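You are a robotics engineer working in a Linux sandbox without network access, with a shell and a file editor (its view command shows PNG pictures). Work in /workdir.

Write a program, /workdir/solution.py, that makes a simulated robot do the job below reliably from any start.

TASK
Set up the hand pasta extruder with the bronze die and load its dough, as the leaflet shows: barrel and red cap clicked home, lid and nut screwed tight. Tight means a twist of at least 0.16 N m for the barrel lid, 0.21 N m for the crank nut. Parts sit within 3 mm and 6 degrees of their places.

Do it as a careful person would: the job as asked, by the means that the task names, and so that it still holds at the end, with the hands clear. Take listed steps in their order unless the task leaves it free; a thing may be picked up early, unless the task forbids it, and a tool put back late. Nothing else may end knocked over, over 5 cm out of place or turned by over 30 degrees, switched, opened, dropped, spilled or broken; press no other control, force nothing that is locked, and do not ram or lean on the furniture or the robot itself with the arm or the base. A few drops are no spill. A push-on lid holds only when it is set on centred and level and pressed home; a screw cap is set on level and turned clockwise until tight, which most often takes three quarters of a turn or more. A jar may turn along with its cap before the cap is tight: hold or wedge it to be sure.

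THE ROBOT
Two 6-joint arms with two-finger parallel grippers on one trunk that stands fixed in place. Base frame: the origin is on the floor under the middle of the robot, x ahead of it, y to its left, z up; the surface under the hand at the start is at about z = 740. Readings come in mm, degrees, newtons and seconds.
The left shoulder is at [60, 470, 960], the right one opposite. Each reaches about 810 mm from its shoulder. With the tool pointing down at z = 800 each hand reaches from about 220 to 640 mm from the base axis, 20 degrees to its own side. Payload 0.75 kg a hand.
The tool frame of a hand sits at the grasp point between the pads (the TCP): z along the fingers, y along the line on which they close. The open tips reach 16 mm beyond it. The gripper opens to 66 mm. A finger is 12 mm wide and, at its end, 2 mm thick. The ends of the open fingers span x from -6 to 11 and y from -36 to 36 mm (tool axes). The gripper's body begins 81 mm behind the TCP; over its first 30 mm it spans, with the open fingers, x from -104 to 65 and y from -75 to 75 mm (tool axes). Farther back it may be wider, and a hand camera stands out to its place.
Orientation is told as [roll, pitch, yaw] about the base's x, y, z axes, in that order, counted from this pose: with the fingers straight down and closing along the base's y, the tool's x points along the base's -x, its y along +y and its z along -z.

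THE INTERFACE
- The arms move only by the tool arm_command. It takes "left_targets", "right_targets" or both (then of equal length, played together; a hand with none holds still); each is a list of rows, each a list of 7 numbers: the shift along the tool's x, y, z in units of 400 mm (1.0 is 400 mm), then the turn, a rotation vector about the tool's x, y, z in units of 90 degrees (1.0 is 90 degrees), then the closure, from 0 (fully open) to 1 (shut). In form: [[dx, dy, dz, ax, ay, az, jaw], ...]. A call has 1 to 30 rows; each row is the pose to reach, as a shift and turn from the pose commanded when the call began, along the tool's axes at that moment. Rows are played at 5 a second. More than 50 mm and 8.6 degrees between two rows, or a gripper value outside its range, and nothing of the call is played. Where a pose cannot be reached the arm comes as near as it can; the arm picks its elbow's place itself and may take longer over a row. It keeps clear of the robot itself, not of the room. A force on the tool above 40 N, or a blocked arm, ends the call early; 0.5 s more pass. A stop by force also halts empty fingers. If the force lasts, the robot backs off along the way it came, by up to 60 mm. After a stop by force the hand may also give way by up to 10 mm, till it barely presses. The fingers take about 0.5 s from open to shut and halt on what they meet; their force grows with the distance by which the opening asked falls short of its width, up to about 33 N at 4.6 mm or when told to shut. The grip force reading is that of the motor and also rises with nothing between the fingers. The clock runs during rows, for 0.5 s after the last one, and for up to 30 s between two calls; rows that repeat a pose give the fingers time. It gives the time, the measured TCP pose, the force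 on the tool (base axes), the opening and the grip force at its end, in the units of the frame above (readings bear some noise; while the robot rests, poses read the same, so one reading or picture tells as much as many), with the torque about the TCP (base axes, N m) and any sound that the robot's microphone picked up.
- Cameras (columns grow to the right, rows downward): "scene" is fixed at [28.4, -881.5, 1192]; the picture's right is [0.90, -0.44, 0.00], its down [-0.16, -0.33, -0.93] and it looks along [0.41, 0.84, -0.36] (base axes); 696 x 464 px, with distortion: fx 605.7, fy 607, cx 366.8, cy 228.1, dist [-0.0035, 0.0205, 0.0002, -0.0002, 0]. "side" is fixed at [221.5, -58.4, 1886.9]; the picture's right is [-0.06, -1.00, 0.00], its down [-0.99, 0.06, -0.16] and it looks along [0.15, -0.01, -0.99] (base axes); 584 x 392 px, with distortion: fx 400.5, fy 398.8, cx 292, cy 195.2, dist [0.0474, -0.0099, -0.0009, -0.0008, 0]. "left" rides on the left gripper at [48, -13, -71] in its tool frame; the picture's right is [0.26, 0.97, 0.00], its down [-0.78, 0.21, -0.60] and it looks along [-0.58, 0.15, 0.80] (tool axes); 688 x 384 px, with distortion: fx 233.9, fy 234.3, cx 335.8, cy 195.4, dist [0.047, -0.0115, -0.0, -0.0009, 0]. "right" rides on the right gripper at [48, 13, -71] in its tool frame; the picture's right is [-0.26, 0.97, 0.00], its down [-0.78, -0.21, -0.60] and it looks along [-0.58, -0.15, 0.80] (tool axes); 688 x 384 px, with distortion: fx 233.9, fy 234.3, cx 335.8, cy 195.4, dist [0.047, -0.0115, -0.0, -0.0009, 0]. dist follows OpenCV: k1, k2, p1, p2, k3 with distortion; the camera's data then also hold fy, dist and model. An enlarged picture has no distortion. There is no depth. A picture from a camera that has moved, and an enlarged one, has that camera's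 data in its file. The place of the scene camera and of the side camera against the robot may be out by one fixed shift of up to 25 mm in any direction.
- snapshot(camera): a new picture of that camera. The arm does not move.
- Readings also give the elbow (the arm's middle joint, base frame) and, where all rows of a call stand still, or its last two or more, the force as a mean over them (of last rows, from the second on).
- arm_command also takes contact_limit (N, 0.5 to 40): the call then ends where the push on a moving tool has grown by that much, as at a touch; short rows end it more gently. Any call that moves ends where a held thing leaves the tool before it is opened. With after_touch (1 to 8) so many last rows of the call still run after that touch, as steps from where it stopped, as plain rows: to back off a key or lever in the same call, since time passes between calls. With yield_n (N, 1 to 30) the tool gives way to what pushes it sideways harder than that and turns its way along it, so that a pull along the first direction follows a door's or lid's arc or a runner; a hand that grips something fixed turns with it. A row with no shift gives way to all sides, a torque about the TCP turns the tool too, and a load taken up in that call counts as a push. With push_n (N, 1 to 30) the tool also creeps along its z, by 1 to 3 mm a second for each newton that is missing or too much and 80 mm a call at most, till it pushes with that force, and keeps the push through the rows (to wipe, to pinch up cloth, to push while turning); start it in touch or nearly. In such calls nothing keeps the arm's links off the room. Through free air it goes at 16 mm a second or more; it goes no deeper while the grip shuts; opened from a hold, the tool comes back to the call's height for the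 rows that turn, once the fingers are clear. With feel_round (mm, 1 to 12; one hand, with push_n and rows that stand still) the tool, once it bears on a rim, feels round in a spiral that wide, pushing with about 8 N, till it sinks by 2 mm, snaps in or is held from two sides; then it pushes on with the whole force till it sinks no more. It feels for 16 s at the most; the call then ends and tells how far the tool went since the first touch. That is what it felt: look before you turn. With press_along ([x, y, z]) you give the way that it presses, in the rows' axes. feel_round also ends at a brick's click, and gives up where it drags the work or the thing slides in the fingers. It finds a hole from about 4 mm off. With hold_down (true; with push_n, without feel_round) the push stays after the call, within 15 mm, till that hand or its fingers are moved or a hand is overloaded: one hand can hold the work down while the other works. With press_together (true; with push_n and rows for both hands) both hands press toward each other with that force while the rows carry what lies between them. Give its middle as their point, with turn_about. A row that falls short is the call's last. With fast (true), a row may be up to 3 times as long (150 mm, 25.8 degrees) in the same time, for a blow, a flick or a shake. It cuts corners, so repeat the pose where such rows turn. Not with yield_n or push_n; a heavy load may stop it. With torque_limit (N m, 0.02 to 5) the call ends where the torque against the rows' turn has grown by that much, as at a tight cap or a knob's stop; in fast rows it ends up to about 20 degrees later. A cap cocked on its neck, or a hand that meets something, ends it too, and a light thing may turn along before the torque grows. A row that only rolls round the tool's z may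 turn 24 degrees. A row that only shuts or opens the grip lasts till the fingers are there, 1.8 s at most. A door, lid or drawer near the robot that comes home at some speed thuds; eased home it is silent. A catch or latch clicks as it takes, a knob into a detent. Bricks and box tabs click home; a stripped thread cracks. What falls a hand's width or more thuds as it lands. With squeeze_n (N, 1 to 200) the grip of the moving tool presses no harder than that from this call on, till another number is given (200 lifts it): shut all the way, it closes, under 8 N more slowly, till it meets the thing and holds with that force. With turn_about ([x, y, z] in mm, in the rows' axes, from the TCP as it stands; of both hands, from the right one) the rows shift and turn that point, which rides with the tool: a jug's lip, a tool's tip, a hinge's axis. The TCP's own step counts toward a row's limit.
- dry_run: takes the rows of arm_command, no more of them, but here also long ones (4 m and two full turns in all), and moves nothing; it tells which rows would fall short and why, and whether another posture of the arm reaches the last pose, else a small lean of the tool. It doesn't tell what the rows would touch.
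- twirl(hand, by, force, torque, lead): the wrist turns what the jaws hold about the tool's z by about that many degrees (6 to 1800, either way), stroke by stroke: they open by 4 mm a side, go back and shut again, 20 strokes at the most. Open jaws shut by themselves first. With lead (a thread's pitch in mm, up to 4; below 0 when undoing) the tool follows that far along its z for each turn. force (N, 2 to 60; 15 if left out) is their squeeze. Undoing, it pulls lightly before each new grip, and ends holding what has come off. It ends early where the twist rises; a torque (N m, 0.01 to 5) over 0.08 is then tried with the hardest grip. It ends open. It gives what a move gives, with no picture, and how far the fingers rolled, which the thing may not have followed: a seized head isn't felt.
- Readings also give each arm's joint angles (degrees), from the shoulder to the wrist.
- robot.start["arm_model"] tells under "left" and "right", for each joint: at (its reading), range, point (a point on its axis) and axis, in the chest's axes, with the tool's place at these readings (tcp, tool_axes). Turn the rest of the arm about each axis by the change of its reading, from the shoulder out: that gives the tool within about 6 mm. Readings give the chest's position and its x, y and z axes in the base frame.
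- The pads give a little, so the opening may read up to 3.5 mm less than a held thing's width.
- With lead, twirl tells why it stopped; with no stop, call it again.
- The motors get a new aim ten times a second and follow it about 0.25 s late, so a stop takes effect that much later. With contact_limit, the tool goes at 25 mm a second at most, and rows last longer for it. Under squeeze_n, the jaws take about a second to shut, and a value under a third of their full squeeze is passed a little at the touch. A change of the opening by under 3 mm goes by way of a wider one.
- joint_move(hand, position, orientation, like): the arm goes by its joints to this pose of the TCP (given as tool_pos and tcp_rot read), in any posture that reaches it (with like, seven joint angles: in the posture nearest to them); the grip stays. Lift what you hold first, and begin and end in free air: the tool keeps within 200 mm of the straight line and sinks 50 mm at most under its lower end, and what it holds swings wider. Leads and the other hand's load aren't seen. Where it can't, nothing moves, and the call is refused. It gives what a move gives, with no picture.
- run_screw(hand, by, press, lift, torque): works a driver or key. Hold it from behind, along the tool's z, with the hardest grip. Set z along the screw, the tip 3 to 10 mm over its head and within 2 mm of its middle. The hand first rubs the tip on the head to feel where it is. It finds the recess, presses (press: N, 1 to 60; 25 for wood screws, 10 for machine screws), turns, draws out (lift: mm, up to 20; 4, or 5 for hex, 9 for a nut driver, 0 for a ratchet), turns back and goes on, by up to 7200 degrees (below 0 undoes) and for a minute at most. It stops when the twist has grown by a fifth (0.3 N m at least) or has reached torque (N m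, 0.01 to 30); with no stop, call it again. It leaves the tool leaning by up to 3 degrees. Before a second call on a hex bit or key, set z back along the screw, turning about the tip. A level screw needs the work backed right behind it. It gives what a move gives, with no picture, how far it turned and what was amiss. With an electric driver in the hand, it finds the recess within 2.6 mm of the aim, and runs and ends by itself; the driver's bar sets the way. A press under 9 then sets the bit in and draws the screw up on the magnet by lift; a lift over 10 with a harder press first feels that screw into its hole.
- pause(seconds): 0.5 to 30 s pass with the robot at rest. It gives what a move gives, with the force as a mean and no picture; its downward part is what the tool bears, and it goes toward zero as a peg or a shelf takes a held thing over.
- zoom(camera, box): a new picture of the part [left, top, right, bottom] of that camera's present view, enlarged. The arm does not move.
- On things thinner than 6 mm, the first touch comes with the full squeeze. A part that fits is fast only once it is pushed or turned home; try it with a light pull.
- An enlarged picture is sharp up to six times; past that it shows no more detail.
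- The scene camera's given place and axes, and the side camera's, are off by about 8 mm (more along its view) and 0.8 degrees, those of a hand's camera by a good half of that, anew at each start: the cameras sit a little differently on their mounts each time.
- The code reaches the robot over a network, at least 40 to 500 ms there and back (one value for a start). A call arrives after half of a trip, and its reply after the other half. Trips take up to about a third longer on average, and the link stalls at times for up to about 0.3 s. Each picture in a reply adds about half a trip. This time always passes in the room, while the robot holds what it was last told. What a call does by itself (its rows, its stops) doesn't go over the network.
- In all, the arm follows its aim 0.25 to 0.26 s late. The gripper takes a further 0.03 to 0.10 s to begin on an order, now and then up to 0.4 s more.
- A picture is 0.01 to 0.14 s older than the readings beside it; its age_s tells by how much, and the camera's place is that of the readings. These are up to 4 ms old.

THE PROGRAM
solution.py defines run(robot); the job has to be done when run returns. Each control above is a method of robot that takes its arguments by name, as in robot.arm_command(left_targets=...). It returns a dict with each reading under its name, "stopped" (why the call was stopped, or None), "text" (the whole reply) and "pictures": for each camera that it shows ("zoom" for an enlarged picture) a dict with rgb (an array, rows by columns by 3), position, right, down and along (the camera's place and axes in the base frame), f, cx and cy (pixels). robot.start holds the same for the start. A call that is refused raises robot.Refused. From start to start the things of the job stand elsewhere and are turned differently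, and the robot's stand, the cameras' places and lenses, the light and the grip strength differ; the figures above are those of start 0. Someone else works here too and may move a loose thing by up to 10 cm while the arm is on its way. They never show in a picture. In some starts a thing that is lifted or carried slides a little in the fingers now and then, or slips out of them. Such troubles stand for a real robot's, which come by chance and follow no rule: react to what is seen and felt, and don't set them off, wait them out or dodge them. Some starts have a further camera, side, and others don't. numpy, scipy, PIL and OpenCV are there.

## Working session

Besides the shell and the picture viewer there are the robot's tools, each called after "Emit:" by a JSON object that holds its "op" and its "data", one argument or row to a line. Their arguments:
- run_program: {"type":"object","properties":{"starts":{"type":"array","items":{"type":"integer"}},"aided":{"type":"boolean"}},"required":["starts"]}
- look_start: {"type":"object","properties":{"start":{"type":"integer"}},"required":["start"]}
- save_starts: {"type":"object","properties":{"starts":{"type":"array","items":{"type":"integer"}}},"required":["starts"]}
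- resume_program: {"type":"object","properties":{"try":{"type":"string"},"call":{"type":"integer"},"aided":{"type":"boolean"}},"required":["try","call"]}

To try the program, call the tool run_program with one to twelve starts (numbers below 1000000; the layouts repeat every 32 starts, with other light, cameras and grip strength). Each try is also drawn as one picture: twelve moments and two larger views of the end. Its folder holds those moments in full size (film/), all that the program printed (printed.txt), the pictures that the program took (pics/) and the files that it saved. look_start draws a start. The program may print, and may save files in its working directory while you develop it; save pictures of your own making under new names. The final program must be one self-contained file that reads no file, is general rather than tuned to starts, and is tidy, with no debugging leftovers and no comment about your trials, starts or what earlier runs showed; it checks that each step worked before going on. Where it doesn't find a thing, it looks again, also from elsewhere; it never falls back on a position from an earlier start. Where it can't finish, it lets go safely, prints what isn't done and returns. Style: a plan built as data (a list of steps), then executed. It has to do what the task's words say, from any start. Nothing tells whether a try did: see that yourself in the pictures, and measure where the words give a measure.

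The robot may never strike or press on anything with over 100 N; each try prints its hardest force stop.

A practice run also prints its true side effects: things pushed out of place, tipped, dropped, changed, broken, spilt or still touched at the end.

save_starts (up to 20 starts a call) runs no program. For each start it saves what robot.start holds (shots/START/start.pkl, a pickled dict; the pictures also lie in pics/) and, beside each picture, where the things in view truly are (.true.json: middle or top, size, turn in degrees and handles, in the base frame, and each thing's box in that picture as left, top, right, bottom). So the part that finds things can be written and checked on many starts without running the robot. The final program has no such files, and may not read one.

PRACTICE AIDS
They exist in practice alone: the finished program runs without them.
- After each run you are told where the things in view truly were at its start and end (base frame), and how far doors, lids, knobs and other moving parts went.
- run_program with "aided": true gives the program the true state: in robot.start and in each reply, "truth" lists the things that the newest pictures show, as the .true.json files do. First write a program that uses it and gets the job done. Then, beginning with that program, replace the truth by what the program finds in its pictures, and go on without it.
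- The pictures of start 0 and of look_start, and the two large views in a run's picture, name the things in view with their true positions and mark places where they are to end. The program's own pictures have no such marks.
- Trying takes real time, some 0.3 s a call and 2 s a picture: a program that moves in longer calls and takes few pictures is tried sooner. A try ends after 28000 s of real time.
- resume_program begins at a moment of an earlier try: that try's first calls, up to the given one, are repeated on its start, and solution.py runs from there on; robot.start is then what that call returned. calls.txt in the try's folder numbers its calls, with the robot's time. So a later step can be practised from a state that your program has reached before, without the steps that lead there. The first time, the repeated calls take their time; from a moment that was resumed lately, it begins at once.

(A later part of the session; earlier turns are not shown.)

```bash
cd /workdir && cat src/80_handling.py
```

```text
# ---------------------------------------------------------------- choosing grips

STAND_OFF = 70.0
RETREAT = np.array([shift(z=-back) for back in np.linspace(0, STAND_OFF, 15)])
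LIFT = np.array([shift(z=15), shift(z=50)])
SLANTED_LIFTS = [np.array([shift(*carry(turn("z", heading), (out, 0, up)) * share) for share in (0.3, 1)])
                 for out, up in ((30, 45), (60, 30), (90, 15)) for heading in range(0, 360, 45)]
IN_HAND = (3, 3, 4, 4)
SLIDES = np.array([shift(x, 0, z) for x in (0, -7, 7) for z in (0, -7, 7)] + list(turn("y", (-36, -24, -12, 12, 24, 36))))
TURNING_LOAD = 140000    # a part's bulk, in points of its skin, times its lever at which it may turn in the fingers
GRAZE = 3.0    # how much larger than the hand its model of spheres is
EASY = 9.0    # the effort above which a part had better be set down and taken anew
HARD = 8.0    # the effort at one end of a move above which it is worth making room


def effort(hand, part, pose, way, grip, tools, margin=20):
    """What it costs to take or leave the part at a pose, for tool poses in its frame; infinite if it cannot be done.

    `way` lists the shifts by which the held part passes on its way from that pose.
    """
    empty = [pose @ tools @ shift(z=-back) for back in (0, 8, 20, 40, STAND_OFF)]
    postures = hand.linkage.joints(np.array(empty + [step @ pose @ tools for step in way]))
    costs = hand.strain(postures, margin).max(0) + (lean(empty[0] @ turn("x", 180)) / 60) ** 2
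    costs[np.ptp(postures, axis=0).max(-1) > 60] = np.inf
    levers = np.cross(pose[:3, :3] @ (part.kind.centre - grip.place), UP)
    costs += np.abs(empty[0][..., :3, 1] @ levers * len(part.shape.skin) / TURNING_LOAD) ** 3
    for tried in hand.tried:
        costs += 5 * np.exp(-(((empty[0] - tried) / [0.7, 0.7, 0.7, 30]) ** 2).sum((-1, -2)))
    room, ghost = np.full(costs.shape, 30.0), Part(part.name, pose)
    floor = min(TABLE, ghost.points[:, 2].min())
    for k, batch in enumerate(postures):
        fit_so_far = np.isfinite(costs) & (room > -GRAZE)
        if fit_so_far.any():
            free = hand.room(batch[fit_so_far], hand.cell.but(part), grip.opening)
            if k < len(empty):
                free = np.minimum(free, 4 * hand.room(batch[fit_so_far], [ghost], grip.opening, floor) - 1)
            room[fit_so_far] = np.minimum(room[fit_so_far], free)
    return np.where(room > -GRAZE, costs + 8 / np.maximum(room, 1) + 6 * np.maximum(1 - room, 0), np.inf)


def efforts(cell, part, pose, way, alike=False):
    """The efforts for both hands and all grips; with `alike`, any pose that looks like this one will do."""
    table, period = {}, part.kind.period
    for hand, grip in itertools.product(cell.hands, part.kind.grips):
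        twins = part.kind.twins(np.eye(4)) if alike and period else np.eye(4)[None]
        costs = effort(hand, part, pose, way, grip, twins[:, None, None] @ grip.poses, 20 if alike else 12).min(0)
        table[hand, grip] = costs.min(1, keepdims=True) if alike and not period else costs
    return table


def least_of(table):
    return min(costs.min() for costs in table.values())


def cheapest(taking, leaving):
    """The (cost, hand, grip, tool pose) that does best for both ends of a move."""
    choices = []
    for (hand, grip), costs in taking.items():
        costs = costs + leaving[hand, grip] + grip.cost
        best = np.unravel_index(costs.argmin(), costs.shape)
        choices.append((costs[best], hand, grip, grip.poses[best]))
    return min(choices, key=first)


def best_twin(hand, goal, way):
    """Of the poses that look like the goal, the one to which the held part is brought most easily."""
    part = hand.held
    twins = part.kind.twins(np.eye(4))
    costs = effort(hand, part, goal, way, hand.grip, twins @ inv(part.local))
    if np.isinf(costs.min()):
        postures = hand.linkage.joints(goal @ twins @ inv(part.local))
        costs = -np.minimum(hand.room(postures, hand.cell.but(part), hand.grip.opening), hand.linkage.slack(postures))
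    return goal @ twins[costs.argmin()]


def way_up(cell, part):
    """The shifts by which a part is lifted: straight up, or out from under what overhangs it."""
    def room(lift):
        path = part.points + np.outer(np.linspace(0, 1, 9), lift[-1, :3, 3])[:, None]
        away = np.min([thing.distance(path.reshape(-1, 3)) for thing in cell.but(part)], 0).reshape(9, -1).min(1)
        return min(away[1:].min() - min(away[0], 6), -0.5)

    return LIFT if room(LIFT) == -0.5 else max([LIFT] + SLANTED_LIFTS, key=room)


def free_places(cell, part, shunned=(), rest=np.eye(4)):
    """Poses for a part at roomy places on the table, before the stand and to either side of it."""
    front = cell["stand"].pose[0, 3] + TOP_MIDDLE[0] - TOP_HALF[0]
    rest = part.kind.centred(rest)
    reach = norm(carry(rest, part.shape.skin)[:, :2], axis=1).max() + 5
    grid = np.array(list(itertools.product(np.arange(front + reach + 25, 520, 10), np.arange(-450, 451, 10.0))))
    others = np.concatenate([thing.points for thing in cell.things if thing is not part])
    room = cKDTree(others[:, :2]).query(grid)[0] - reach
    for thing in shunned:
        room[norm(grid - thing.middle[:2], axis=1) < thing.shape.radius + reach + 40] = -999
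    spots = []
    for wish in ((330, 0), (380, -130), (380, 130), (400, -280), (400, 280)):
        k = (np.minimum(room, 55) - 0.2 * norm(grid - wish, axis=1)).argmax()
        if room[k] > 12 and all(norm(grid[k] - spot) > 50 for spot in spots):
            spots.append(grid[k])
    yaws = range(0, 360 if 1 < lean(rest) < 179 else part.kind.period or 1, 45)
    return [shift(*spot, TABLE) @ turn("z", yaw) @ rest for spot in spots for yaw in yaws]


def tippy(part):
    """Whether a part hardly stands by itself, so that it had better be laid down or not let go at all."""
    return part.name == "barrel"


def stopover(cell, part, taking, leaving=None, shunned=()):
    """The (effort, first move, pose) of the best way to the goal by way of a place on the table."""
    best = (np.inf, None, None)
    for rest in part.kind.rests[2::-1] if tippy(part) else [np.eye(4)]:
        for pose in free_places(cell, part, shunned, rest):
            onward = 30 * (tippy(part) and lean(rest) < 1)
            if onward < best[0]:
                onward += cheapest(efforts(cell, part, pose, LIFT), leaving or dict.fromkeys(taking, 0))[0]
            if onward < best[0]:
                move = cheapest(taking, efforts(cell, part, pose, LIFT, True))
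                best = min(best, (move[0] + onward, move, pose), key=first)
            if best[0] < EASY + least_of(taking):
                return best
    return best


def turnover(cell, part, taking):
    """Like a stopover, for an overturned part: it is let go where it tips onto its foot, or else laid on its side."""
    best = (np.inf, None, None)
    sides = [rest for rest in part.kind.rests if 45 < lean(rest) < lean(part.pose) - 30]
    for rest in [part.kind.lowered(turn("y", 35))] + sides:
        for pose in free_places(cell, part, rest=rest):
            move = cheapest(taking, efforts(cell, part, pose, LIFT, True))
            best = min(best, (move[0] + lean(rest) / 10, move, pose), key=first)
    return best


def best_pivot(cell, part, taking, leaving):
    """Like a stopover, but for a part that is not let go: the hand tilts round it, by the angle given last."""
    best = (np.inf, None, None, None)
    usable = [key for key in taking if np.isfinite(taking[key].min(0) + leaving[key].min(0)).any()]
    for pose, (hand, grip) in itertools.product(free_places(cell, part), usable):
        halfway = effort(hand, part, pose, LIFT, grip, grip.poses)
        for heading in range(halfway.shape[1]):
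            for low, high in stretches(np.isfinite(halfway[:, heading])):
                legs = [(costs[hand, grip] + halfway)[low:high + 1, heading] for costs in (taking, leaving)]
                start, end = low + np.argmin(legs, 1)
                move = (np.min(legs, 1).sum() + grip.cost, hand, grip, grip.poses[start, heading])
                best = min(best, (move[0], move, pose, TILTS[end] - TILTS[start]), key=first)
        if best[0] < EASY:
            break
    return best


# ---------------------------------------------------------------- handling a part

def close_in(hand, pose, within=2.5):
    """Moves the fingers along their length to a pose, and again with a corrected aim if they miss it."""
    offset, away = np.zeros(3), norm(gap(hand.tool.pose, pose)[:3])
    for attempt in range(3):
        if attempt:
            hand.glide(shift(*offset) @ pose @ shift(z=-25), 8)
        hand.glide(shift(*offset) @ pose, 8, via=[] if attempt else [pose @ shift(z=-0.6 * away)])
        miss = gap(hand.tool.pose, pose)[:3]
        log('  close in', miss)  #dev
        if norm(miss) < within + attempt:
            return
        offset += np.clip(0.6 * miss, -2.5, 2.5)
    raise Trouble(f"the {hand.side} hand does not get there")


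def grasp(hand, part):
    hand.shut(hand.grip.squeeze)
    if not -5 < hand.width - hand.grip.width < 2.5:
        raise Trouble(f"the {part.name} is not between the fingers")


def take(hand, part, grip, tool, lift):
    """Lifts a part with the tool at a given pose in its frame, unless it is no longer where it was."""
    planned = part.pose @ tool
    hand.tried.append(planned)
    go(hand, planned @ shift(z=-STAND_OFF))
    hand.open()
    if not sight(hand, part, at_rest(part)):
        hand.cell.note(part, found=False)
        return False
    moved = gap(planned, part.pose @ tool)
    log('take', part.name, hand.side, 'tilt', 180 - lean(tool), 'moved', moved)  #dev
    if norm(moved) < 8:
        hand.engage(grip)
        close_in(hand, part.pose @ tool)
        grasp(hand, part)
        hand.held, part.home = part, part.pose
        part.ride(hand.tool)
        part.local = shift(y=-carry(part.local, grip.place)[1]) @ part.local
        bring(hand, lift @ part.pose)
        check_hold(hand)
    return hand.held is part


def bring(hand, pose, pace=8.0, wrench=None, via=()):
    """Moves the held part straight to a pose, or by way of others."""
    grip = inv(hand.held.local)
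    hand.glide(pose @ grip, pace, wrench, [stop @ grip for stop in via])


def swing(hand, axis, tool, end, pace, **options):
    """Takes the tool, given in the frame `axis`, round that frame's z axis to an angle."""
    start = end + wrap(bearing((inv(axis) @ hand.tool.pose @ inv(tool))[:, 0]) - end)
    hand.trace(axis @ turn("z", np.linspace(start, end, 120)) @ tool, abs(end - start) / pace, **options)


def check_hold(hand):
    """Measures how the part sits in the fingers, in which it may have slid or turned. In doubt both hands look."""
    part, other = hand.held, hand.other
    if hand.width > hand.grip.width - 8:
        view, pads = hand.zoom(part.points, 18), hand.tool.pose @ shift(2, 0, 8)
        if match([view], part, IN_HAND, [part.pose], 0.78):
            return
        if other.unseen(part.points, other.tool.pose, [part]) > 0.4 or norm(part.middle - other.tool.middle) > 450:
            other.open()
            other.travel(other.vantage(part.points, 280, 30, part.middle - view.eye, ignore=[part]))
        if match([view, other.zoom(part.points, 25)], part, IN_HAND, pads @ SLIDES @ inv(pads) @ part.pose, 0.5):
            return
    raise Trouble(f"the {part.name} has slipped")


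def release(hand):
    """Opens the fingers and draws them back."""
    if hand.held:
        hand.held.ride(None)
    opening, hand.held, hand.grip = hand.grip.opening, None, None
    hand.open(min(max(opening, hand.width + 6), 66))
    poses = hand.tool.pose @ RETREAT
    slack = hand.linkage.slack(hand.linkage.joints(poses))
    hand.glide(poses[np.minimum.accumulate(slack) >= min(slack[0], -2)][-1], 10)


def lower(hand, pose):
    """Stands the held part at a pose on the table, even if it cannot be made out in the fingers."""
    part = hand.held
    go(hand, LIFT[-1] @ pose @ inv(part.local))
    with contextlib.suppress(Trouble):
        check_hold(hand)
    bring(hand, shift(z=15) @ pose)
    bring(hand, shift(z=-2) @ pose, 3)
    log('  set down', gap(pose, part.pose))  #dev


def set_down(hand, pose):
    """Leaves the held part at a pose on the table. If it may tip or roll from there, it is listed as missing."""
    part = hand.held
    lower(hand, pose)
    release(hand)
    part.pose = pose
    hand.cell.note(part, found=bool(lean(pose) < 5 or tippy(part)))


def pivot(hand, pose, angle):
    """Stands the held part on the table, tilts the hand round it in a light pinch, and lifts it again."""
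    part = hand.held
    lower(hand, pose)
    park(hand.other)
    hand.shut(3)
    axis, pose = hand.tool.pose @ shift(*carry(part.local, hand.grip.place)) @ turn("x", 90), part.pose
    try:
        swing(hand, axis, inv(axis) @ hand.tool.pose, angle, 2.5)
    finally:
        part.pose = pose
    log('  pivot', angle, carry(part.local, hand.grip.place), hand.width, hand.reply['grasp_force'])  #dev
    grasp(hand, part)
    bring(hand, LIFT[-1] @ pose)
    check_hold(hand)


def make_room(cell, part, pose, way, alike=False):
    """The efforts for a part at a pose, after moving off any loose parts that bar the way there."""
    def difficulty(gone):
        for other in gone:
            cell.note(other, found=False)
        table, load = efforts(cell, part, pose, way, alike), carry(way @ pose, part.kind.probes).reshape(-1, 3)
        hit = alike and any(other.distance(load).min() < 6 for other in cell.loose_parts(part))
        for other in gone:
            cell.note(other)
        return min(least_of(table), 50) + 50 * hit, table

    now, table = difficulty([])
    if now < HARD:
        return table
    barring = cell.loose_parts(Part(part.name, pose))[:6]
    enough = max(difficulty(barring)[0] + 3, HARD)
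    for other in barring[::-1] if now > enough else ():
        if difficulty([thing for thing in barring if thing is not other])[0] < enough:
            barring.remove(other)
    for other in barring if now > enough else ():
        set_aside(cell, other, Part(part.name, way[-1] @ pose))
    return difficulty([])[1]


def set_aside(cell, part, *shunned):
    for _ in range(4):
        if part in cell.missing:
            find_again(cell, part)
        taking = efforts(cell, part, part.pose, LIFT)
        cost, move, pose = stopover(cell, part, taking, shunned=[part, *shunned])
        log('aside', part.name, cost)  #dev
        if np.isinf(cost):
            break
        if take(move[1], part, *move[2:], LIFT[-1]):
            return set_down(move[1], best_twin(move[1], pose, LIFT))
    raise Trouble(f"the {part.name} cannot be moved aside")


def fetch(cell, part, goal, way, lift=None):
    """Takes up a part in a grip in which it can be brought to the goal. Returns the hand."""
    leaving = make_room(cell, part, goal, way, True)
    for _ in range(8):
        if part in cell.missing:
            find_again(cell, part)
        lift = way_up(cell, part) if lift is None else lift
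        taking = make_room(cell, part, part.pose, lift)
        move = cheapest(taking, leaving)
        plans = [(move[0], move, None, None)]
        if move[0] > (EASY if len(lift) > 1 else 50):
            plans += [best_pivot(cell, part, taking, leaving) if tippy(part) else
                      (*stopover(cell, part, taking, leaving), None)]
        if min(plans, key=first)[0] > least_of(taking) + 20:
            if tippy(part):
                plans = [(*stopover(cell, part, taking), None)]
            elif lean(part.pose) > 60:
                plans += [(*turnover(cell, part, taking), None)]
        cost, move, pose, angle = min(plans, key=first)
        log('fetch', part.name, *[p[0] for p in plans], *([] if pose is None else [pose[:2, 3], bearing(pose[:, 0]), angle]), '' if lift is LIFT else lift[-1, :3, 3])  #dev
        if np.isinf(cost):
            raise Trouble(f"there is no way to grip the {part.name}")
        hand = move[1]
        if take(hand, part, *move[2:], lift[-1]):
            if angle:
                pivot(hand, pose, angle)
            if pose is None or angle is not None:
                return hand
            set_down(hand, best_twin(hand, pose, LIFT))
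        lift = None
    raise Trouble(f"the {part.name} could not be taken")


def put_away(hand):
    """Sets the held part down where it lay, or else in whatever way its place in the fingers allows."""
    part = hand.held
    poses = [pose for rest in part.kind.rests for pose in free_places(hand.cell, part, rest=rest)]
    choices = []
    for pose in [part.home] * bool(part.home[2, 3] < TABLE + 45) + poses:
        twins = part.kind.twins(np.eye(4))
        costs = effort(hand, part, pose, LIFT, hand.grip, twins @ inv(part.local)) + lean(pose) / 10
        choices.append((costs.min() + 3 * (pose is not part.home), pose @ twins[costs.argmin()]))
    set_down(hand, min(choices, key=first)[1])


def let_go(hand):
    """Frees a hand after a mishap: what it still holds goes back where it lay, what it has lost is listed as missing."""
    part = hand.held
    if part:
        with contextlib.suppress(Stopped):
            hand.wait(8)
        if hand.width > 3 or sight(hand, part, IN_HAND):
            put_away(hand)
        else:
            hand.cell.note(part, found=False)
    if hand.grip:
        release(hand)
```

```bash
cd /workdir && cat src/85_fitting.py
```

```text
# ---------------------------------------------------------------- fitting a part

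HOVER = 14.0
PLAY = {"barrel": loose(0.15, 0.15, 1, 1), "auger": loose(0.2, 0.15, 0.2, 4), "crank": loose(0.5, 0.3, 2, 3),
        "wire arm": loose(0.2, 0.2, 1, 4)}
SWINGING = ("wire arm", "auger", "crank")


def measure(cell, views, part, play, least=0.4):
    """Fits all that is built so far, and one more part, to the views. Returns how well that part is confirmed.

    A poor fit is tried again with a wider reach; one that is confirmed by less than `least` is discarded.
    """
    built = list(dict.fromkeys(cell.built + [part]))
    free = {thing: PLAY[thing.name] for thing in built if thing.name in PLAY} | {part: doubt(part, *play)}
    cameras = {view.camera: CAMERA_DOUBT for view in views}
    before = {body: body.local for body in free | cameras}
    fits = []
    start = part.pose  #dev
    for scale, reaches, enough in ((0.5, (1.8,), 0.93), (1, (4, 2), 0.75), (4, (7, 5, 3, 2), 0.7), (6, (13, 9, 5, 3, 2), 0)):
        fit(list(itertools.product(views, built)), {body: scale * free[body] for body in free} | cameras,
            (*reaches, 1, 0.6))
        support = confirmed(views, [part])
        worth = np.mean([confirmed([view], [part], 0.15) for view in views]) + confirmed(views, built) - scale / 200
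        fits.append((worth, support, {body: body.local for body in before}))
        for body in before:
            body.local = before[body]
        if support > enough:
            break
    _, support, best = max(fits, key=first)
    for body in best if support >= least else ():
        body.local = best[body]
    log('  measure', part.name, gap(start, part.pose), 'sup', *[f[1] for f in fits], f"lean {lean(cell['barrel'].pose):.1f}" if cell['barrel'].rides else ''); show('m' + part.name, views, [part] + [b for b in built if b is not part])  #dev
    return support


def look_on(hand, points, distance, tools, ignore):
    """Takes the other hand to where it sees the points from the side while this one works at the given poses."""
    other, across = hand.other, (points.mean(0) - hand.camera.pose[:3, 3]) * [1, 1, 0]
    ghosts = [body for tool in tools + [tools[0] @ shift(z=-STAND_OFF)] for body in hand.ghost(tool)]
    other.open()
    other.travel(other.vantage(points, distance, 20, across, ignore=ignore, avoid=ghosts))


class Put:
    """The step of putting a part on its seat, given in the frame of its base.

    `catches` are the heights over the seat at which it may catch on its way down; `radius` is that of the joint.
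    It is lowered to `dip` mm below the seat; if it has to click, it is then pressed with each of the `forces`
    until it does. It may end `leeway` mm off its seat and tilted by `slant` degrees.
    """

    def __init__(self, part, base, seat, catches, radius, forces=(), way=None, dip=1, leeway=2.3, slant=4.5):
        self.dip, self.leeway, self.slant = dip, leeway, slant
        self.names, self.seat, self.catches, self.radius, self.forces = (part, base), seat, catches, radius, forces
        self.way = np.array(way or [shift(z=catches[0] / 2), shift(z=catches[0] + 25)])

    @property
    def goal(self):
        return self.base.pose @ self.seat

    @property
    def height(self):
        return gap(self.goal, self.part.pose)[2]

    def joint(self, height):
        """Points round the place where the part's foot is at a given height."""
        rim = [(self.radius, 0, height + z) for z in (-20, -10, -3, 5, 14, 25)]
        return carry(self.goal @ turn("z", ALL_ROUND[::6]), rim).reshape(-1, 3)

    def __call__(self, cell):
        self.cell, (self.part, self.base) = cell, (cell[name] for name in self.names)
        if self.part in cell.missing:
            self.seek()
        if self.part.rides or self.miss < 1 and (not self.forces or self.clicked):
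            return self.part.ride(self.base)
        self.offer()
        try:
            self.insert()
            self.press()
        except Trouble:
            for step in self.way[self.way[:, 2, 3] > self.height]:
                bring(self.hand, step @ self.goal)
            raise
        release(self.hand)
        self.verify()

    @property
    def miss(self):
        """How far the part is from its seat, as a share of what is allowed."""
        off, period, middle = inv(self.goal) @ self.part.pose, self.part.kind.period, self.part.shape.middle
        shifts, spin = [off[:3, 3]], 0
        if self.part.name not in SWINGING:
            shifts, spin = shifts + [carry(off, middle) - middle], period and wrap(bearing(off[:, 0]), period)
        return max(norm(shifts, axis=1).max() / self.leeway, lean(off) / self.slant, abs(spin) / 4)

    @property
    def clicked(self):
        return self.cell.heard.rfind("snap") > self.cell.heard.rfind("pop")

    @property
    def astray(self):
        return norm(gap(self.goal, self.part.pose)[:2])

    def seek(self):
        """Looks for a part that was lost: on its seat, if it was lost near it, else on the table."""
        part = self.part
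        if self.astray < 40:
            poses = [self.goal @ shift(z=height) for height in (0, 4, *self.catches)] + [part.pose]
            points = carry(np.array(poses), part.kind.probes).reshape(-1, 3)
            for slope in (40, 60):
                if match([look_at(self.cell, points, 220, slope).zoom(points, 12)], part, (3, 5, 10, 10), poses):
                    return self.cell.note(part)
        find_again(self.cell, part)

    def offer(self):
        """Brings the part over its seat, with the other hand's camera looking on."""
        part, there = self.part, self.astray < 15 and self.height > -8
        self.hand = hand = fetch(self.cell, part, self.goal, self.way, np.array([shift(z=3)]) if there else None)
        if there and self.astray < 15:
            self.seat = min(part.kind.twins(self.seat), key=lambda seat: norm(self.base.pose @ seat - part.pose))
        else:
            self.seat = inv(self.base.pose) @ best_twin(hand, self.goal, self.way)
            go(hand, self.way[-1] @ self.goal @ inv(part.local))
        tool = self.goal @ inv(part.local)
        look_on(hand, self.joint(self.catches[-1]), 200, [tool, self.way[0] @ tool], [part])
        check_hold(hand)

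    def views(self, points):
        """Views of the part and of some points from both hands."""
        hand = self.hand
        views = [looker.zoom(np.r_[self.part.points, points], 8) for looker in (hand, hand.other)]
        if self.part.shape.radius > 45:
            views.append(hand.other.zoom(points, 8))
            views[-1].camera = views[-2].camera
        return views

    def gauge(self):
        """Measures the held part against those that it is to join."""
        views = self.views(np.r_[self.joint(self.height), self.joint(self.catches[-1])])
        if measure(self.cell, views, self.part, IN_HAND, SEEN) < SEEN:
            check_hold(self.hand)
            measure(self.cell, views, self.part, IN_HAND)

    def get_past(self, catch):
        """Lowers the part past a place where it may catch; if it does, lifts it and aims anew."""
        hand, part, offset = self.hand, self.part, np.zeros(2)
        for attempt in range(9):
            if self.height < max(catch - 5, catch / 2):
                return
            if attempt:
                bring(hand, shift(*offset) @ self.goal @ shift(z=catch + HOVER), 6, via=[shift(z=6) @ part.pose])
                self.gauge()
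            edge = shift(*offset) @ self.goal @ shift(z=catch)
            bring(hand, edge @ shift(z=-9), 3, via=[edge @ shift(z=0.6 * (self.height - catch))])
            miss = gap(self.goal @ shift(z=self.height), part.pose)
            log('  peck', catch, self.height, miss, 'offset', offset)  #dev
            offset = np.clip(offset - 0.5 * miss[:2], -3, 3)
            self.gauge()
        raise Trouble(f"the {part.name} does not go on")

    def insert(self):
        """Lowers the part to its seat, or to where it has to be pressed."""
        for catches in [self.catches] + [self.catches[-1:]] * 2:
            bring(self.hand, self.goal @ shift(z=catches[0] + HOVER), 6)
            self.gauge()
            for catch in catches:
                self.get_past(catch)
            if self.height > 1:
                bring(self.hand, self.goal @ shift(z=-self.dip), 4)
                self.gauge()
            log('  down', gap(self.goal, self.part.pose))  #dev
            if self.height < (7.5 if self.forces else 4.5):
                return
        raise Trouble(f"the {self.part.name} jams")

    def press(self):
        for force in self.forces:
            if self.clicked:
                break
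            bring(self.hand, self.goal, 3, force * DOWN)
            log('  press', force, gap(self.goal, self.part.pose))  #dev

    def verify(self):
        """Measures the part that has been let go. If it seems amiss, both hands have a second look."""
        part, cell = self.part, self.cell
        part.ride(self.base)
        for again in (False, True):
            part.local = self.seat
            points = np.r_[part.points, self.joint(0)]
            views = look_with_both(cell, points, 200, 30, [part]) if again else self.views(self.joint(0))
            support = measure(cell, views, part, (1, 2, 2, 3))
            log('  VERIFY', part.name, gap(self.goal, part.pose), self.miss, support, brief(part.name))  #dev
            if support >= 0.5 and self.miss < 1 and (not self.forces or self.clicked or self.height < 1):
                return
        part.ride(None)
        cell.note(part, found=bool(support >= SEEN))
        raise Trouble(f"the {part.name} is not on its seat")


class Key(Put):
    """The step of putting the crank on the auger's square, pointing to the left and toward the robot."""

    def offer(self):
        seats = self.base.kind.twins(self.seat)
        self.seat = seats[np.abs(wrap(bearing((self.base.pose @ seats)[:, :, 0]) - 125)).argmin()]
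        super().offer()


class Load(Put):
    """The step of letting a ball go in the mouth of the funnel, so that it comes to lie at a given height in the hopper."""

    def __init__(self, part, height):
        super().__init__(part, "barrel", HOPPER @ shift(z=133), (6,), 26)
        self.rest = HOPPER @ shift(z=height)

    def insert(self):
        hand, poses = self.hand, self.goal @ np.array([shift(z=-depth) for depth in range(14)])
        self.gauge()
        postures = hand.linkage.joints(poses @ inv(self.part.local))
        clear = hand.room(postures, self.cell.but(self.part), hand.grip.opening) > 3
        bring(hand, poses[np.minimum.accumulate(clear[1:]).sum()], 5)
        log('  down', gap(self.goal, self.part.pose))  #dev

    def loaded(self):
        """Looks down the hopper for the ball."""
        part, last = self.part, self.part.pose
        part.ride(self.base)
        part.local = self.rest
        top = part.points[part.points[:, 2] > part.middle[2]]
        view = look_at(self.cell, top, 200, 90, ignore=[part]).zoom(top, 20)
        there = bool(measure(self.cell, [view], part, (1.5, 2, 0.1, 0.1)) > 0.5)
        log('  VERIFY', part.name, gap(self.base.pose @ self.rest, part.pose), there, true('ball'))  #dev
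        self.cell.note(part, there)
        if not there:
            part.ride(None)
            part.pose = last
        return there

    def seek(self):
        if not (self.astray < 40 and self.loaded()):
            find_again(self.cell, self.part)

    def verify(self):
        if not self.loaded():
            raise Trouble(f"the {self.part.name} is not in the hopper")


# ---------------------------------------------------------------- turning things

def workable(hand, path, things, opening):
    """Which postures of a path are in easy reach, clear of the things, and near the one before."""
    fine = hand.linkage.slack(path) > 4
    if fine.any():
        fine[fine] = hand.room(path[fine], things, opening) > 1
    fine[1:] &= ~(np.abs(np.diff(path, axis=0)).max(1) > 20)
    return fine


def lead(cell, part, knob, angle):
    """Takes a swinging part's knob loosely between the left fingers and leads it to an angle on the stand."""
    hand, stand = cell.hands[0], cell["stand"]
    axis = shift(*part.pose[:3, 3]) @ turn("z", bearing(stand.pose[:, 0]))
    start = angle + wrap(bearing((inv(axis) @ part.pose)[:, 0]) - angle)
    angles = np.linspace(start, angle, int(abs(start - angle) / 5) + 2)
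    choices = []
    for heading, tilt in itertools.product((0, 165, 180, 195, 210), range(20, 76, 5)):
        tool = pointing(knob.place, heading, tilt) @ shift(-2, 0, -4)
        paths = [hand.linkage.joints(axis @ turn("z", angles) @ tool @ shift(z=-back)) for back in (0, STAND_OFF)]
        if all(workable(hand, path, cell.but(part), knob.opening).all() for path in paths):
            choices.append((hand.strain(np.array(paths)).max() - tilt / 20 + (wrap(heading, 180) / 25) ** 2, tool))
    if not choices:
        raise Trouble(f"the {part.name} cannot be led round")
    tool = min(choices, key=first)[1]
    log('lead', start, 180 - lean(tool), bearing(tool[:, 2]))  #dev
    park(hand.other)
    go(hand, axis @ turn("z", start) @ tool @ shift(z=-STAND_OFF))
    hand.engage(knob)
    close_in(hand, axis @ turn("z", start) @ tool, 4)
    hand.open(knob.width + 2)
    swing(hand, axis, tool, angle, 3)
    hub = part.rides if part.rides.name in PLAY else part
    hub.local = hub.local @ turn("z", angle - start)


class Screw:
    """The step of screwing the lid down, stroke by stroke. It runs freely for about `run` degrees."""

    FIRM = 0.55    # a reading of the twist in N m that leaves a good margin over the joints' friction

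    def __init__(self, part, seat, pitch, run):
        self.name, self.seat, self.pitch, self.run = part, seat, pitch, run

    def __call__(self, cell):
        self.cell, self.part = cell, cell[self.name]
        part, grip = self.part, self.part.kind.grips[0]
        self.hand, self.tool, low, high = self.prepare()
        hand, middle = self.hand, (low + high) / 2
        log('screw', hand.side, 180 - lean(self.tool), low, high)  #dev
        hand.travel(hand.linkage.joints(self.pose(middle) @ shift(z=-STAND_OFF)))
        hand.engage(grip)
        close_in(hand, self.pose(middle))
        while self.run > 10:
            self.regrip(high)
            angle = min(high - low, self.run)
            self.run -= angle
            try:
                swing(hand, self.axis, self.tool, high - angle, 7, torque_limit=0.45)
            except Stopped:
                self.run = min(self.run, 2 * angle)
            self.sink(angle)
            hand.open(grip.opening)
        self.tighten(low, high)
        swing(hand, self.axis, self.tool, middle, 7)
        release(hand)
        support = measure(cell, [hand.zoom(part.points, 25)], part, (0.1, 1.5, 0.1, 0.1))
        log('  VERIFY', part.name, part.local[2, 3] - self.seat, support, brief(part.name, 'auger', 'barrel'))  #dev
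        if support < 0.55 or abs(part.local[2, 3] - self.seat) > 2:
            raise Trouble(f"the {part.name} is not down")

    def prepare(self):
        stroke = self.best_stroke(self.cell.hands)
        park(stroke[0].other)
        return stroke

    @property
    def axis(self):
        return self.cell["stand"].pose @ shift(z=self.part.pose[2, 3] - TABLE)

    @property
    def off_plumb(self):
        return (self.part.pose - self.axis)[:2, 3]

    def pose(self, heading):
        return self.axis @ turn("z", heading) @ self.tool

    def sink(self, angle):
        self.part.local = shift(z=max(self.part.local[2, 3] - self.pitch * angle / 360, self.seat))

    def best_stroke(self, hands, avoid=()):
        """The hand, its tool pose and its lowest and highest heading for the best stroke round the part."""
        grip, headings, strokes = self.part.kind.grips[0], np.arange(-150, 151, 2.5), []
        things = self.cell.but(self.part) + list(avoid)
        for hand, tool in itertools.product(hands, grip.poses[(TILTS >= 30) & (TILTS <= 90), 0]):
            paths = [hand.linkage.joints(self.axis @ turn("z", headings) @ tool @ shift(z=-back)) for back in (0, 25)]
            fine = np.all([workable(hand, path, things, grip.opening) for path in paths], 0)
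            fine &= np.abs(headings - bearing((self.axis - hand.linkage.shoulder)[:, 3])) < 70
            for low, high in stretches(fine):
                way_in = self.axis @ turn("z", headings[(low + high) // 2]) @ tool @ RETREAT
                if workable(hand, hand.linkage.joints(way_in), things, grip.opening).all():
                    worth = min(headings[high] - headings[low], 120) + lean(tool) / 4
                    strokes.append((worth, hand, tool, headings[low], headings[high]))
        if not strokes:
            raise Trouble(f"the {self.name} is out of reach")
        return max(strokes, key=first)[1:]

    def regrip(self, heading):
        """Swings the open fingers round to a heading and shuts them on the part where it is seen."""
        hand, part, offset = self.hand, self.part, np.zeros(3)
        for attempt in range(5):
            axis = shift(*offset) @ shift(*self.off_plumb) @ self.axis
            if attempt:
                swing(hand, axis, self.tool, heading - 20, 7)
            swing(hand, axis, self.tool, heading - 2 * attempt, 7)
            if measure(self.cell, [hand.zoom(part.points, 20)], part, (0.05, 0.1, 0.1, 0.1)) < 0.5:
                raise Trouble(f"the {part.name} is not on its thread")
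            miss = gap(hand.tool.pose, shift(*self.off_plumb) @ self.pose(heading))[:3]
            log('  stroke', self.run, miss, brief(part.name, 'auger'))  #dev
            if norm(miss) < 3 + 0.6 * attempt:
                return grasp(hand, part)
            offset += np.clip(0.4 * miss, -2, 2)
        raise Trouble(f"the {hand.side} hand does not get there")

    def tighten(self, low, high):
        """Turns on by small steps until the twist is firm."""
        hand = self.hand
        for _ in range(int(600 / (high - low))):
            self.regrip(high)
            for heading in np.arange(high - 4, low, -4):
                hand.glide(self.pose(heading))
                self.sink(4)
                hand.zoom(); log('  tighten', heading, hand.reply['torque'][2], hand.width, brief(self.name))  #dev
                if hand.reply["torque"][2] > self.FIRM:
                    return hand.open(hand.grip.opening)
            hand.open(hand.grip.opening)
        raise Trouble(f"the {self.name} does not get tight")


class ScrewNut(Screw):
    """The step of screwing the nut down while the other hand keeps the crank, and so the auger, from turning."""

    STIFF = 0.12    # N m; from this twist on it is some 100 degrees to the thread's end

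    def __call__(self, cell):
        super().__call__(cell)
        release(self.hand.other)

    def prepare(self):
        left, right = self.cell.hands
        lead(self.cell, self.cell["crank"], CRANK_KNOB, CRANK_END + 3)
        return self.best_stroke([right], left.bodies)

    def tighten(self, low, high):
        """Turns on to the thread's end, where the fingers slide on the nut.

        The twist is told by how far the crank pushes the other hand aside. The turning hand pushes back
        with the same force, so that the barrel is not levered out of its ring.
        """
        hand, holder, crank = self.hand, self.hand.other, self.cell["crank"]
        rest, push = holder.tool.pose, -crank.pose[:3, 1]
        high = min(high, bearing(crank.pose[:, 0]) + 15)
        low, stiff = max(low, high - 55), 0
        for _ in range(int(900 / (high - low))):
            self.regrip(high)
            force = 0.0
            for heading in np.arange(high - 9, low, -9):
                hand.glide(shift(*hand.softness @ push * force) @ self.pose(heading))
                self.sink(9)
                yielded = gap(rest, holder.tool.pose)[:3] @ push / (push @ holder.softness @ push)
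                force = np.clip(yielded + min(2 * yielded, 0.8), 0, 4)
                stiff += 9 * (force * HANDLE[0, 3] / 1000 > self.STIFF)
                hand.cell.robot.zoom(camera='scene',box=[0,0,696,464]); log('  tighten', heading, force * .086, stiff, hand.reply['torque'][2], hand.width, brief(self.name, 'auger'))  #dev
                if hand.width < hand.grip.width - 2.2:
                    break
            hand.glide(self.pose(heading + 3 * force))
            hand.open(hand.grip.opening)
            if stiff > 170:
                return
        raise Trouble("the nut does not get tight")


CRANK_KNOB, CRANK_END = Grip((86.5, 0, 42), 21.8, play=12), 90.0
WIRE_KNOB, WIRE_END = Grip((134.6, 0, 12), 14.8, play=10), 164.5
```

```bash
cd /workdir && cat src/75_parts_finding.py src/87_checking.py src/90_plan.py
```

```text
# ---------------------------------------------------------------- finding the parts

CAMERA_DOUBT = loose(0.7, 0.7, 0.15, 0.15)
SEEN = 0.6    # the share of a model's edges that a close look has to confirm


def doubt(part, across, up, tip, spin):
    """The covariance of a part's pose; a round part is kept from turning about its axis."""
    covariance = loose(across, up, tip, spin)
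    if not part.kind.period:
        axis = part.pose[:3, 2]
        keep = np.eye(3) - 0.999 * (np.eye(3) if part.kind is KINDS["ball"] else np.outer(axis, axis))
        covariance[3:, 3:] = keep @ covariance[3:, 3:] @ keep
    return covariance


def at_rest(part):
    """How far off the known pose of a part may be that lies somewhere."""
    return 8, 2, 0.3 if lean(part.pose) < 2 and part.pose[2, 3] < TABLE + 4 else 2, 8


def all_ways(kind, rests, step):
    """The resting poses, turned all round by steps, with the thing's middle over the origin."""
    return np.array([turn("z", yaw) @ kind.centred(rest) for rest in rests
                     for yaw in range(0, 360 if kind.period or 1 < lean(rest) < 179 else 1, step)])


def match(views, part, play, poses, least=SEEN):
    """Fits a part to the views from each of the poses and keeps the best fit. Tells whether the views confirm it."""
    before, cameras, fits = part.pose, {view.camera: view.camera.pose for view in views[1:]}, []
    for pose in poses:
        part.pose = pose
        fit([(view, part) for view in views], {part: doubt(part, *play)} | dict.fromkeys(cameras, CAMERA_DOUBT),
            (8, 5, 3, 1.5, 0.8)[play[0] < 5:])
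        fits.append((confirmed(views, [part], 0.25) - min(0.003 * norm(gap(poses[0], part.pose)), 0.06), part.pose))
        for camera, place in cameras.items():
            camera.pose = place
    support, pose = max(fits, key=first)
    part.pose = pose; log('  sight', part.name, gap(before, part.pose), support, len(poses), len(views)); show('sight' + part.name, views, [part])  #dev
    part.pose = pose if support >= least else before
    return support >= least


def sight(hand, part, play):
    """Looks at a part from where the hand is and corrects its pose. Tells whether it was seen there."""
    return match([hand.zoom(part.points, 12)], part, play, [part.pose])


def look_at(cell, points, distance, slope, **wishes):
    """Takes the hand on that side to where it sees the points."""
    hand = max(cell.hands, key=lambda hand: own_side(hand, points.mean(0))[1])
    if norm((hand.other.tool.middle - points.mean(0))[:2]) < 330:
        park(hand.other)
    hand.open()
    go(hand, hand.linkage.tool(hand.vantage(points, distance, slope, **wishes)))
    return hand


def look_with_both(cell, points, distance, slope, ignore):
    """Views of the points from both hands, at about right angles to each other."""
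    across = None
    for hand in cell.hands:
        hand.open()
        hand.travel(hand.vantage(points, distance, slope, across, [hand.joints], ignore))
        across = (points.mean(0) - hand.camera.pose[:3, 3]) * [1, 1, 0]
    return [hand.zoom(points, 10) for hand in cell.hands]


def sweep(ghost, views, poses, half):
    """Slides a model over the table from each of the poses. Returns the (score, pose) that most edges agree with."""
    steps = np.array(list(itertools.product(*[np.arange(-half, half + 1, 3.0)] * 2, [0])))
    best, before = (-np.inf, None), ghost.pose
    for pose in poses:
        ghost.pose, total, count = pose, np.zeros(len(steps)), 0.6
        for view in views:
            line = Outline(view, ghost, 90)
            if len(line.rows) > 3:
                line.project()
                pixels = np.clip(view.project(line.points + steps[:, None])[0] + 0.5, 0, view.size - 1).astype(int)
                facing = np.int32(bearing(line.across) / 22.5 + 8.5) % 8
                total += line.share * view.grain[facing, pixels[..., 1], pixels[..., 0]].mean(1)
                count += line.share
        best = max(best, (total.max() / count / 100, shift(*steps[total.argmax()]) @ pose), key=first)
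    ghost.pose = before
    return best


class Search:
    """The search for loose things in some wide views of a stretch of the table."""

    def __init__(self, cell, views, middle=None, half=(280, 600)):
        self.cell, self.views, self.palettes = cell, views, [Palette(view, cell["stand"]) for view in views]
        self.middle, self.half = carry(cell["stand"].pose, (30, 0, 0)) if middle is None else middle, np.array(half)
        for thing in list(cell.things):
            self.know(thing)

    def know(self, thing):
        for palette in self.palettes:
            palette.leave_out(thing)
            palette.view.screens += [thing] * (thing not in palette.view.screens)
        self.cell.note(thing)

    def views_of(self, ghost):
        return sorted(self.views, key=lambda view: -Outline(view, ghost, 30).share / norm(view.eye - ghost.middle))[:6]

    def refine(self, ghost, tip):
        fit([(view, ghost) for view in self.views_of(ghost)], {ghost: doubt(ghost, 5, 3, tip, 6)}, (7, 5, 3), 120)

    def find_leaflet(self):
        leaflet = Part("leaflet", self.cell["stand"].pose @ shift(210))
        leaflet.pose = sweep(leaflet, self.views_of(leaflet)[::2], leaflet.pose @ turn("z", range(-10, 11, 2)), 150)[1]
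        self.refine(leaflet, 0.1)
        self.know(leaflet)

    def spots(self, kind, rests, count):
        """Places that have the colour of a thing, the likeliest first."""
        found = [choice for rest in rests for choice in places(kind, rest, self.palettes, self.middle, self.half, count)]
        spots = []
        for _, pose in sorted(found, key=first, reverse=True):
            spot = np.r_[carry(pose, kind.shape.middle)[:2], TABLE]
            if all(norm(spot - other) > 35 for other in spots):
                spots.append(spot)
        return spots[:count]

    def guesses(self, part, rests, spots, half, step=9):
        """Poses near the spots that agree with the views' edges: sure ones at once, the best of the others at last."""
        ghost, unsure, poses = Part(part.name, part.pose), [], all_ways(part.kind, rests, step)
        for spot in spots:
            ghost.pose = shift(*spot) @ poses[0]
            score, pose = sweep(ghost, self.views_of(ghost)[::2], shift(*spot) @ poses, half)
            log('  guess', part.name, spot, score, carry(pose, part.shape.middle), lean(pose))  #dev
            if score > 0.3:
                yield pose
            elif score > 0.12:
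                unsure.append((score, pose))
        yield from (pose for _, pose in sorted(unsure, key=first, reverse=True)[:3])

    def way_round(self, ghost):
        """Decides by two close views which way round a part lies. Tells whether they confirm it in any."""
        points, spot = ghost.points, shift(*ghost.middle[:2], ghost.points[:, 2].min())
        views = [look_at(self.cell, points, 190, slope).zoom(points, 15) for slope in (70, 35)]
        rivals = [] if ghost.kind.period else spot @ all_ways(ghost.kind, ghost.kind.rests, 30)
        return match(views, ghost, (6, 4, 2, 15), [*rivals, *spot @ turn("z", (0, 180)) @ inv(spot) @ ghost.pose])

    def find(self, part, poses, tip=0.5, fallen=False):
        """Has a close look at each pose until the part is seen there. Tells whether it was."""
        for pose in poses:
            ghost = Part(part.name, pose)
            self.refine(ghost, tip)
            others = [thing for thing in self.cell.things if thing.name not in ("block", "wall")]
            inside = np.any([thing.distance(ghost.points) < 2 for thing in others], 0)
            hits, seen = sum(palette.count(part.kind.colour, ghost.points) for palette in self.palettes)
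            log('  check', part.name, inside.mean(), hits / max(seen, 1))  #dev
            if inside.mean() < 0.55 and hits >= 0.2 * seen:
                view = look_at(self.cell, ghost.points, 260, 55).zoom(ghost.points, 12)
                if match([view], ghost, at_rest(ghost), [ghost.pose], 0.4 if fallen else SEEN) and (
                        not fallen or self.way_round(ghost)):
                    part.pose = ghost.pose
                    self.know(part)
                    return True
        return False

    def quickly(self, part):
        rests = part.kind.rests[:3 if part.name in ("barrel", "crank") else 1]
        return self.find(part, self.guesses(part, rests, self.spots(part.kind, rests, 3), 45))

    def thoroughly(self, part, spots=()):
        spots = self.spots(part.kind, part.kind.rests, 5 - len(spots)) + list(spots)
        return self.find(part, self.guesses(part, part.kind.rests, spots, 66), fallen=len(part.kind.rests) > 1)

    def as_leaning(self, part):
        rolls = range(0, part.kind.period or 1, 30)
        rests = [part.kind.lowered(turn("x", tip) @ turn("z", roll)) for tip in (15, 35, 55, 72) for roll in rolls]
        return self.find(part, self.guesses(part, rests, self.spots(part.kind, part.kind.rests, 3), 54, 15), 10)


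def survey(cell):
    """Finds all that is on the table."""
    search = Search(cell, cell.views)
    if not cell["leaflet"]:
        search.find_leaflet()
    for look in (search.quickly, search.thoroughly, search.as_leaning):
        cell.missing = [part for part in list(cell.missing) if not look(part) and part.kind.grips]
    for part in list(cell.missing):
        find_again(cell, part)
    cell.floor, cell.views = TABLE, []


def find_again(cell, part):
    """Looks for a missing part round where it was last known, and then all over the table."""
    last, views = np.r_[part.middle[:2], TABLE], []
    for hand in cell.hands:
        hand.rise()
    cell.floor = TABLE + 2 * part.shape.radius
    try:
        area, postures = last + carry(turn("z", ALL_ROUND[::2]), [(40, 0, 5), (110, 0, 5)]).reshape(-1, 3), []
        for _ in range(5):
            hand = look_at(cell, area, 320, 65, unlike=postures)
            postures.append(hand.joints)
            views.append(hand.zoom())
        near = Search(cell, views, last, 170)
        on_stand = [last + RAILS * UP] if norm(last - cell["stand"].middle) < 190 else []
        if not near.thoroughly(part, [last] + on_stand):
            far = Search(cell, views + [view for hand in cell.hands for _, view in overlook(hand)])
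            if not (far.thoroughly(part) or near.as_leaning(part)):
                raise Trouble(f"the {part.name} is not found")
    finally:
        cell.floor = TABLE
# ---------------------------------------------------------------- before and after the fitting

def putting_steps():
    return [step for _, step in PLAN if isinstance(step, Put)]


def bring_out(cell):
    """Moves the parts to the front that the growing extruder would wall in before their turn has come."""
    steps = putting_steps()
    parts, walled = [cell[step.names[0]] for step in steps], []
    things, lying = list(cell.things), [part.pose for part in parts]
    cell.things[:] = [thing for thing in things if thing not in parts]
    sooner = [least_of(efforts(cell, part, part.pose, LIFT)) for part in parts]
    for step, part, now in zip(steps, parts, sooner):
        later = least_of(efforts(cell, part, part.pose, LIFT))
        walled += [part] * bool(later > max(now + 2, HARD - 2))
        if later > 4: log('walled', part.name, now, later)  #dev
        part.pose = cell[step.names[1]].pose @ step.seat
        cell.note(part)
    cell.things[:] = things
    for part, pose in zip(parts, lying):
        part.pose = pose
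    for part in walled:
        make_room(cell, part, part.pose, LIFT)
        set_aside(cell, part)


def measure_plumb(cell, views):
    """How far the top of the extruder stands off the ring's axis."""
    if measure(cell, views, cell["barrel"], (0.15, 0.3, 2, 1)) < 0.5:
        raise Trouble("the extruder is not made out")
    offset = cell["nut"].middle[:2] - cell["stand"].pose[:2, 3]
    log('  plumb', offset, brief('nut'))  #dev
    return offset


def straighten(cell, within=1.6):
    """Sets the barrel upright by its lid, as the work on it may have tilted it in the ring."""
    step, points = Screw("lid", 0, 0, 0), np.concatenate([cell[name].points for name in ("barrel", "nut", "pan")])
    step.cell, step.part = cell, cell["lid"]
    for attempt in range(4):
        if norm(measure_plumb(cell, look_with_both(cell, points, 280, 35, cell.built))) < within + 0.2 * attempt:
            return
        hand, step.tool, low, high = step.prepare()
        pose = step.pose((low + high) / 2)
        go(hand, shift(*step.off_plumb) @ pose @ shift(z=-STAND_OFF))
        look_on(hand, points, 280, [pose], cell.built)
        hand.engage(step.part.kind.grips[0])
        close_in(hand, shift(*step.off_plumb) @ pose)
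        grasp(hand, step.part)
        for round_ in range(8):
            hand.glide(pose, 2, 14 * DOWN)
            offset = measure_plumb(cell, [looker.zoom(points, 10) for looker in cell.hands])
            if norm(offset) < 0.9 + 0.1 * round_:
                break
            pose = shift(*gap(pose, hand.tool.pose)[:2] - 0.5 * offset) @ pose
        release(hand)
    raise Trouble("the barrel stays tilted")


def sight_swing(cell, part, knob):
    """Finds the angle on the stand at which a swinging part stands."""
    for span in (30, 90, 180):
        poses = part.pose @ turn("z", np.arange(-span, span, 1.0))
        points = carry(poses[::span // 6], [knob.place + 24 * UP, knob.place * [1, 1, 0], (0, 0, 0)]).reshape(-1, 3)
        views = look_with_both(cell, points, 260, 55, [part])
        if match(views, part, (1, 1, 2, 3), [sweep(part, views, poses, 0)[1]], 0.65):
            return bearing((inv(cell["stand"].pose) @ part.pose)[:, 0])
    raise Trouble(f"the {part.name} is not made out")


def align(cell, within=2.6):
    """Leads the crank and the wire arm to where the leaflet shows them."""
    for part, knob, end in ((cell["crank"], CRANK_KNOB, CRANK_END), (cell["wire arm"], WIRE_KNOB, WIRE_END)):
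        for attempt in range(4):
            miss = wrap(sight_swing(cell, part, knob) - end)
            log('align', miss, brief(part.name))  #dev
            if abs(miss) < within + 0.3 * attempt:
                break
            lead(cell, part, knob, end - 0.6 * np.sign(miss))
            release(cell.hands[0])
        else:
            raise Trouble(f"the {part.name} stays askew")


def check_all(cell):
    """Looks the finished extruder over and puts right what has been disturbed since it was fitted."""
    steps = [step for step in putting_steps() if step.part.name in ("pan", "funnel", "pusher")]
    for step in steps:
        step(cell)
    align(cell, 4)
    straighten(cell, 3)
    for step in steps:
        measure(cell, [hand.zoom(step.part.points, 20) for hand in cell.hands], step.part, (2, 2, 3, 3), SEEN)
        log('  final', step.part.name, step.miss, brief(step.part.name))  #dev
        if step.miss > 1.2:
            step.part.ride(None)
            raise Trouble(f"the {step.part.name} has shifted")


def stand_back(cell):
    for hand in cell.hands:
        park(hand)
# ---------------------------------------------------------------- the plan

PLAN = [
    ("look over the table and calibrate the arms", get_bearings),
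    ("find the parts", survey),
    ("bring out the parts that lie close behind the stand", bring_out),
    ("slide the pan under the ring", Put("pan", "stand", shift(-8.6, 0, RAILS) @ turn("z", 90), (4.5,), 55,
                                         way=[shift(z=18), shift(-50, 0, 18), shift(-105, 0, 20)], slant=1.5)),
    ("hang the wire arm on the post", Put("wire arm", "stand", POST @ shift(z=52.2) @ turn("z", WIRE_END), (31.1,), 9)),
    ("lay the bronze die in the ring", Put("die", "stand", shift(z=69.3), (21.7,), 30)),
    ("click the red cap on the post", Put("cap", "stand", POST @ shift(z=72.6), (10.3,), 9, (6, 10, 14, 20))),
    ("click the barrel into the ring", Put("barrel", "stand", shift(z=77) @ turn("z", -90), (14,), 32, (12, 16, 20, 26))),
    ("set the funnel on the hopper", Put("funnel", "barrel", HOPPER @ shift(z=97), (8,), 25)),
    ("lower the auger into the barrel", Put("auger", "barrel", shift(z=14) @ turn("z", 135), (136,), 26, leeway=2.8)),
    ("set the lid on the barrel", Put("lid", "barrel", shift(z=147.1), (55, 29.5, 9), 30)),
    ("screw the lid tight", Screw("lid", 138.1, 3, 1050)),
    ("put the crank on the auger", Key("crank", "auger", shift(z=155.1), (33.7, 20.5), 11, leeway=4, slant=9)),
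    ("set the nut on the auger", Put("nut", "auger", shift(z=183.1), (5.3,), 14)),
    ("screw the nut tight", ScrewNut("nut", 176.7, 1, 2190)),
    ("turn the crank and the wire arm to their places", align),
    ("stand the barrel upright", straighten),
    ("load the first dough ball", Load("first ball", 31)),
    ("load the second dough ball", Load("second ball", 59.5)),
    ("put the pusher on the dough", Put("pusher", "barrel", HOPPER @ shift(z=87), (46, 18), 26, dip=-1.5, leeway=2.6)),
    ("check the whole extruder", check_all),
    ("take the hands away", stand_back),
]
ATTEMPTS = 7
MISHAPS = (Trouble, ValueError, IndexError, cv2.error)    # the last three: a reckoning failed on odd data


def free_hands(cell):
    for hand in cell.hands * 3:
        with contextlib.suppress(*MISHAPS):
            let_go(hand)


def carry_out(cell, step):
    """Does a step, starting it anew after each mishap. Returns the last trouble if it never works."""
    cell.heard = ""
    for hand in cell.hands:
        hand.tried.clear()
    for _ in range(ATTEMPTS):
        try:
            step(cell)
            return None
        except MISHAPS as trouble:
            last = trouble
            mishap(cell, trouble)  #dev
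            free_hands(cell)
    return last


def run(robot):
    cell = Cell(robot)
    for done, (text, step) in enumerate(PLAN):
        log('STEP', text)  #dev
        trouble = carry_out(cell, step)
        save(cell, text)  #dev
        if trouble:
            carry_out(cell, stand_back)
            print(f"Could not {text}: {trouble}.")
            print("Not done: " + "; ".join(text for text, _ in PLAN[done:]) + ".")
            return
    print("The extruder is set up and loaded.")
```

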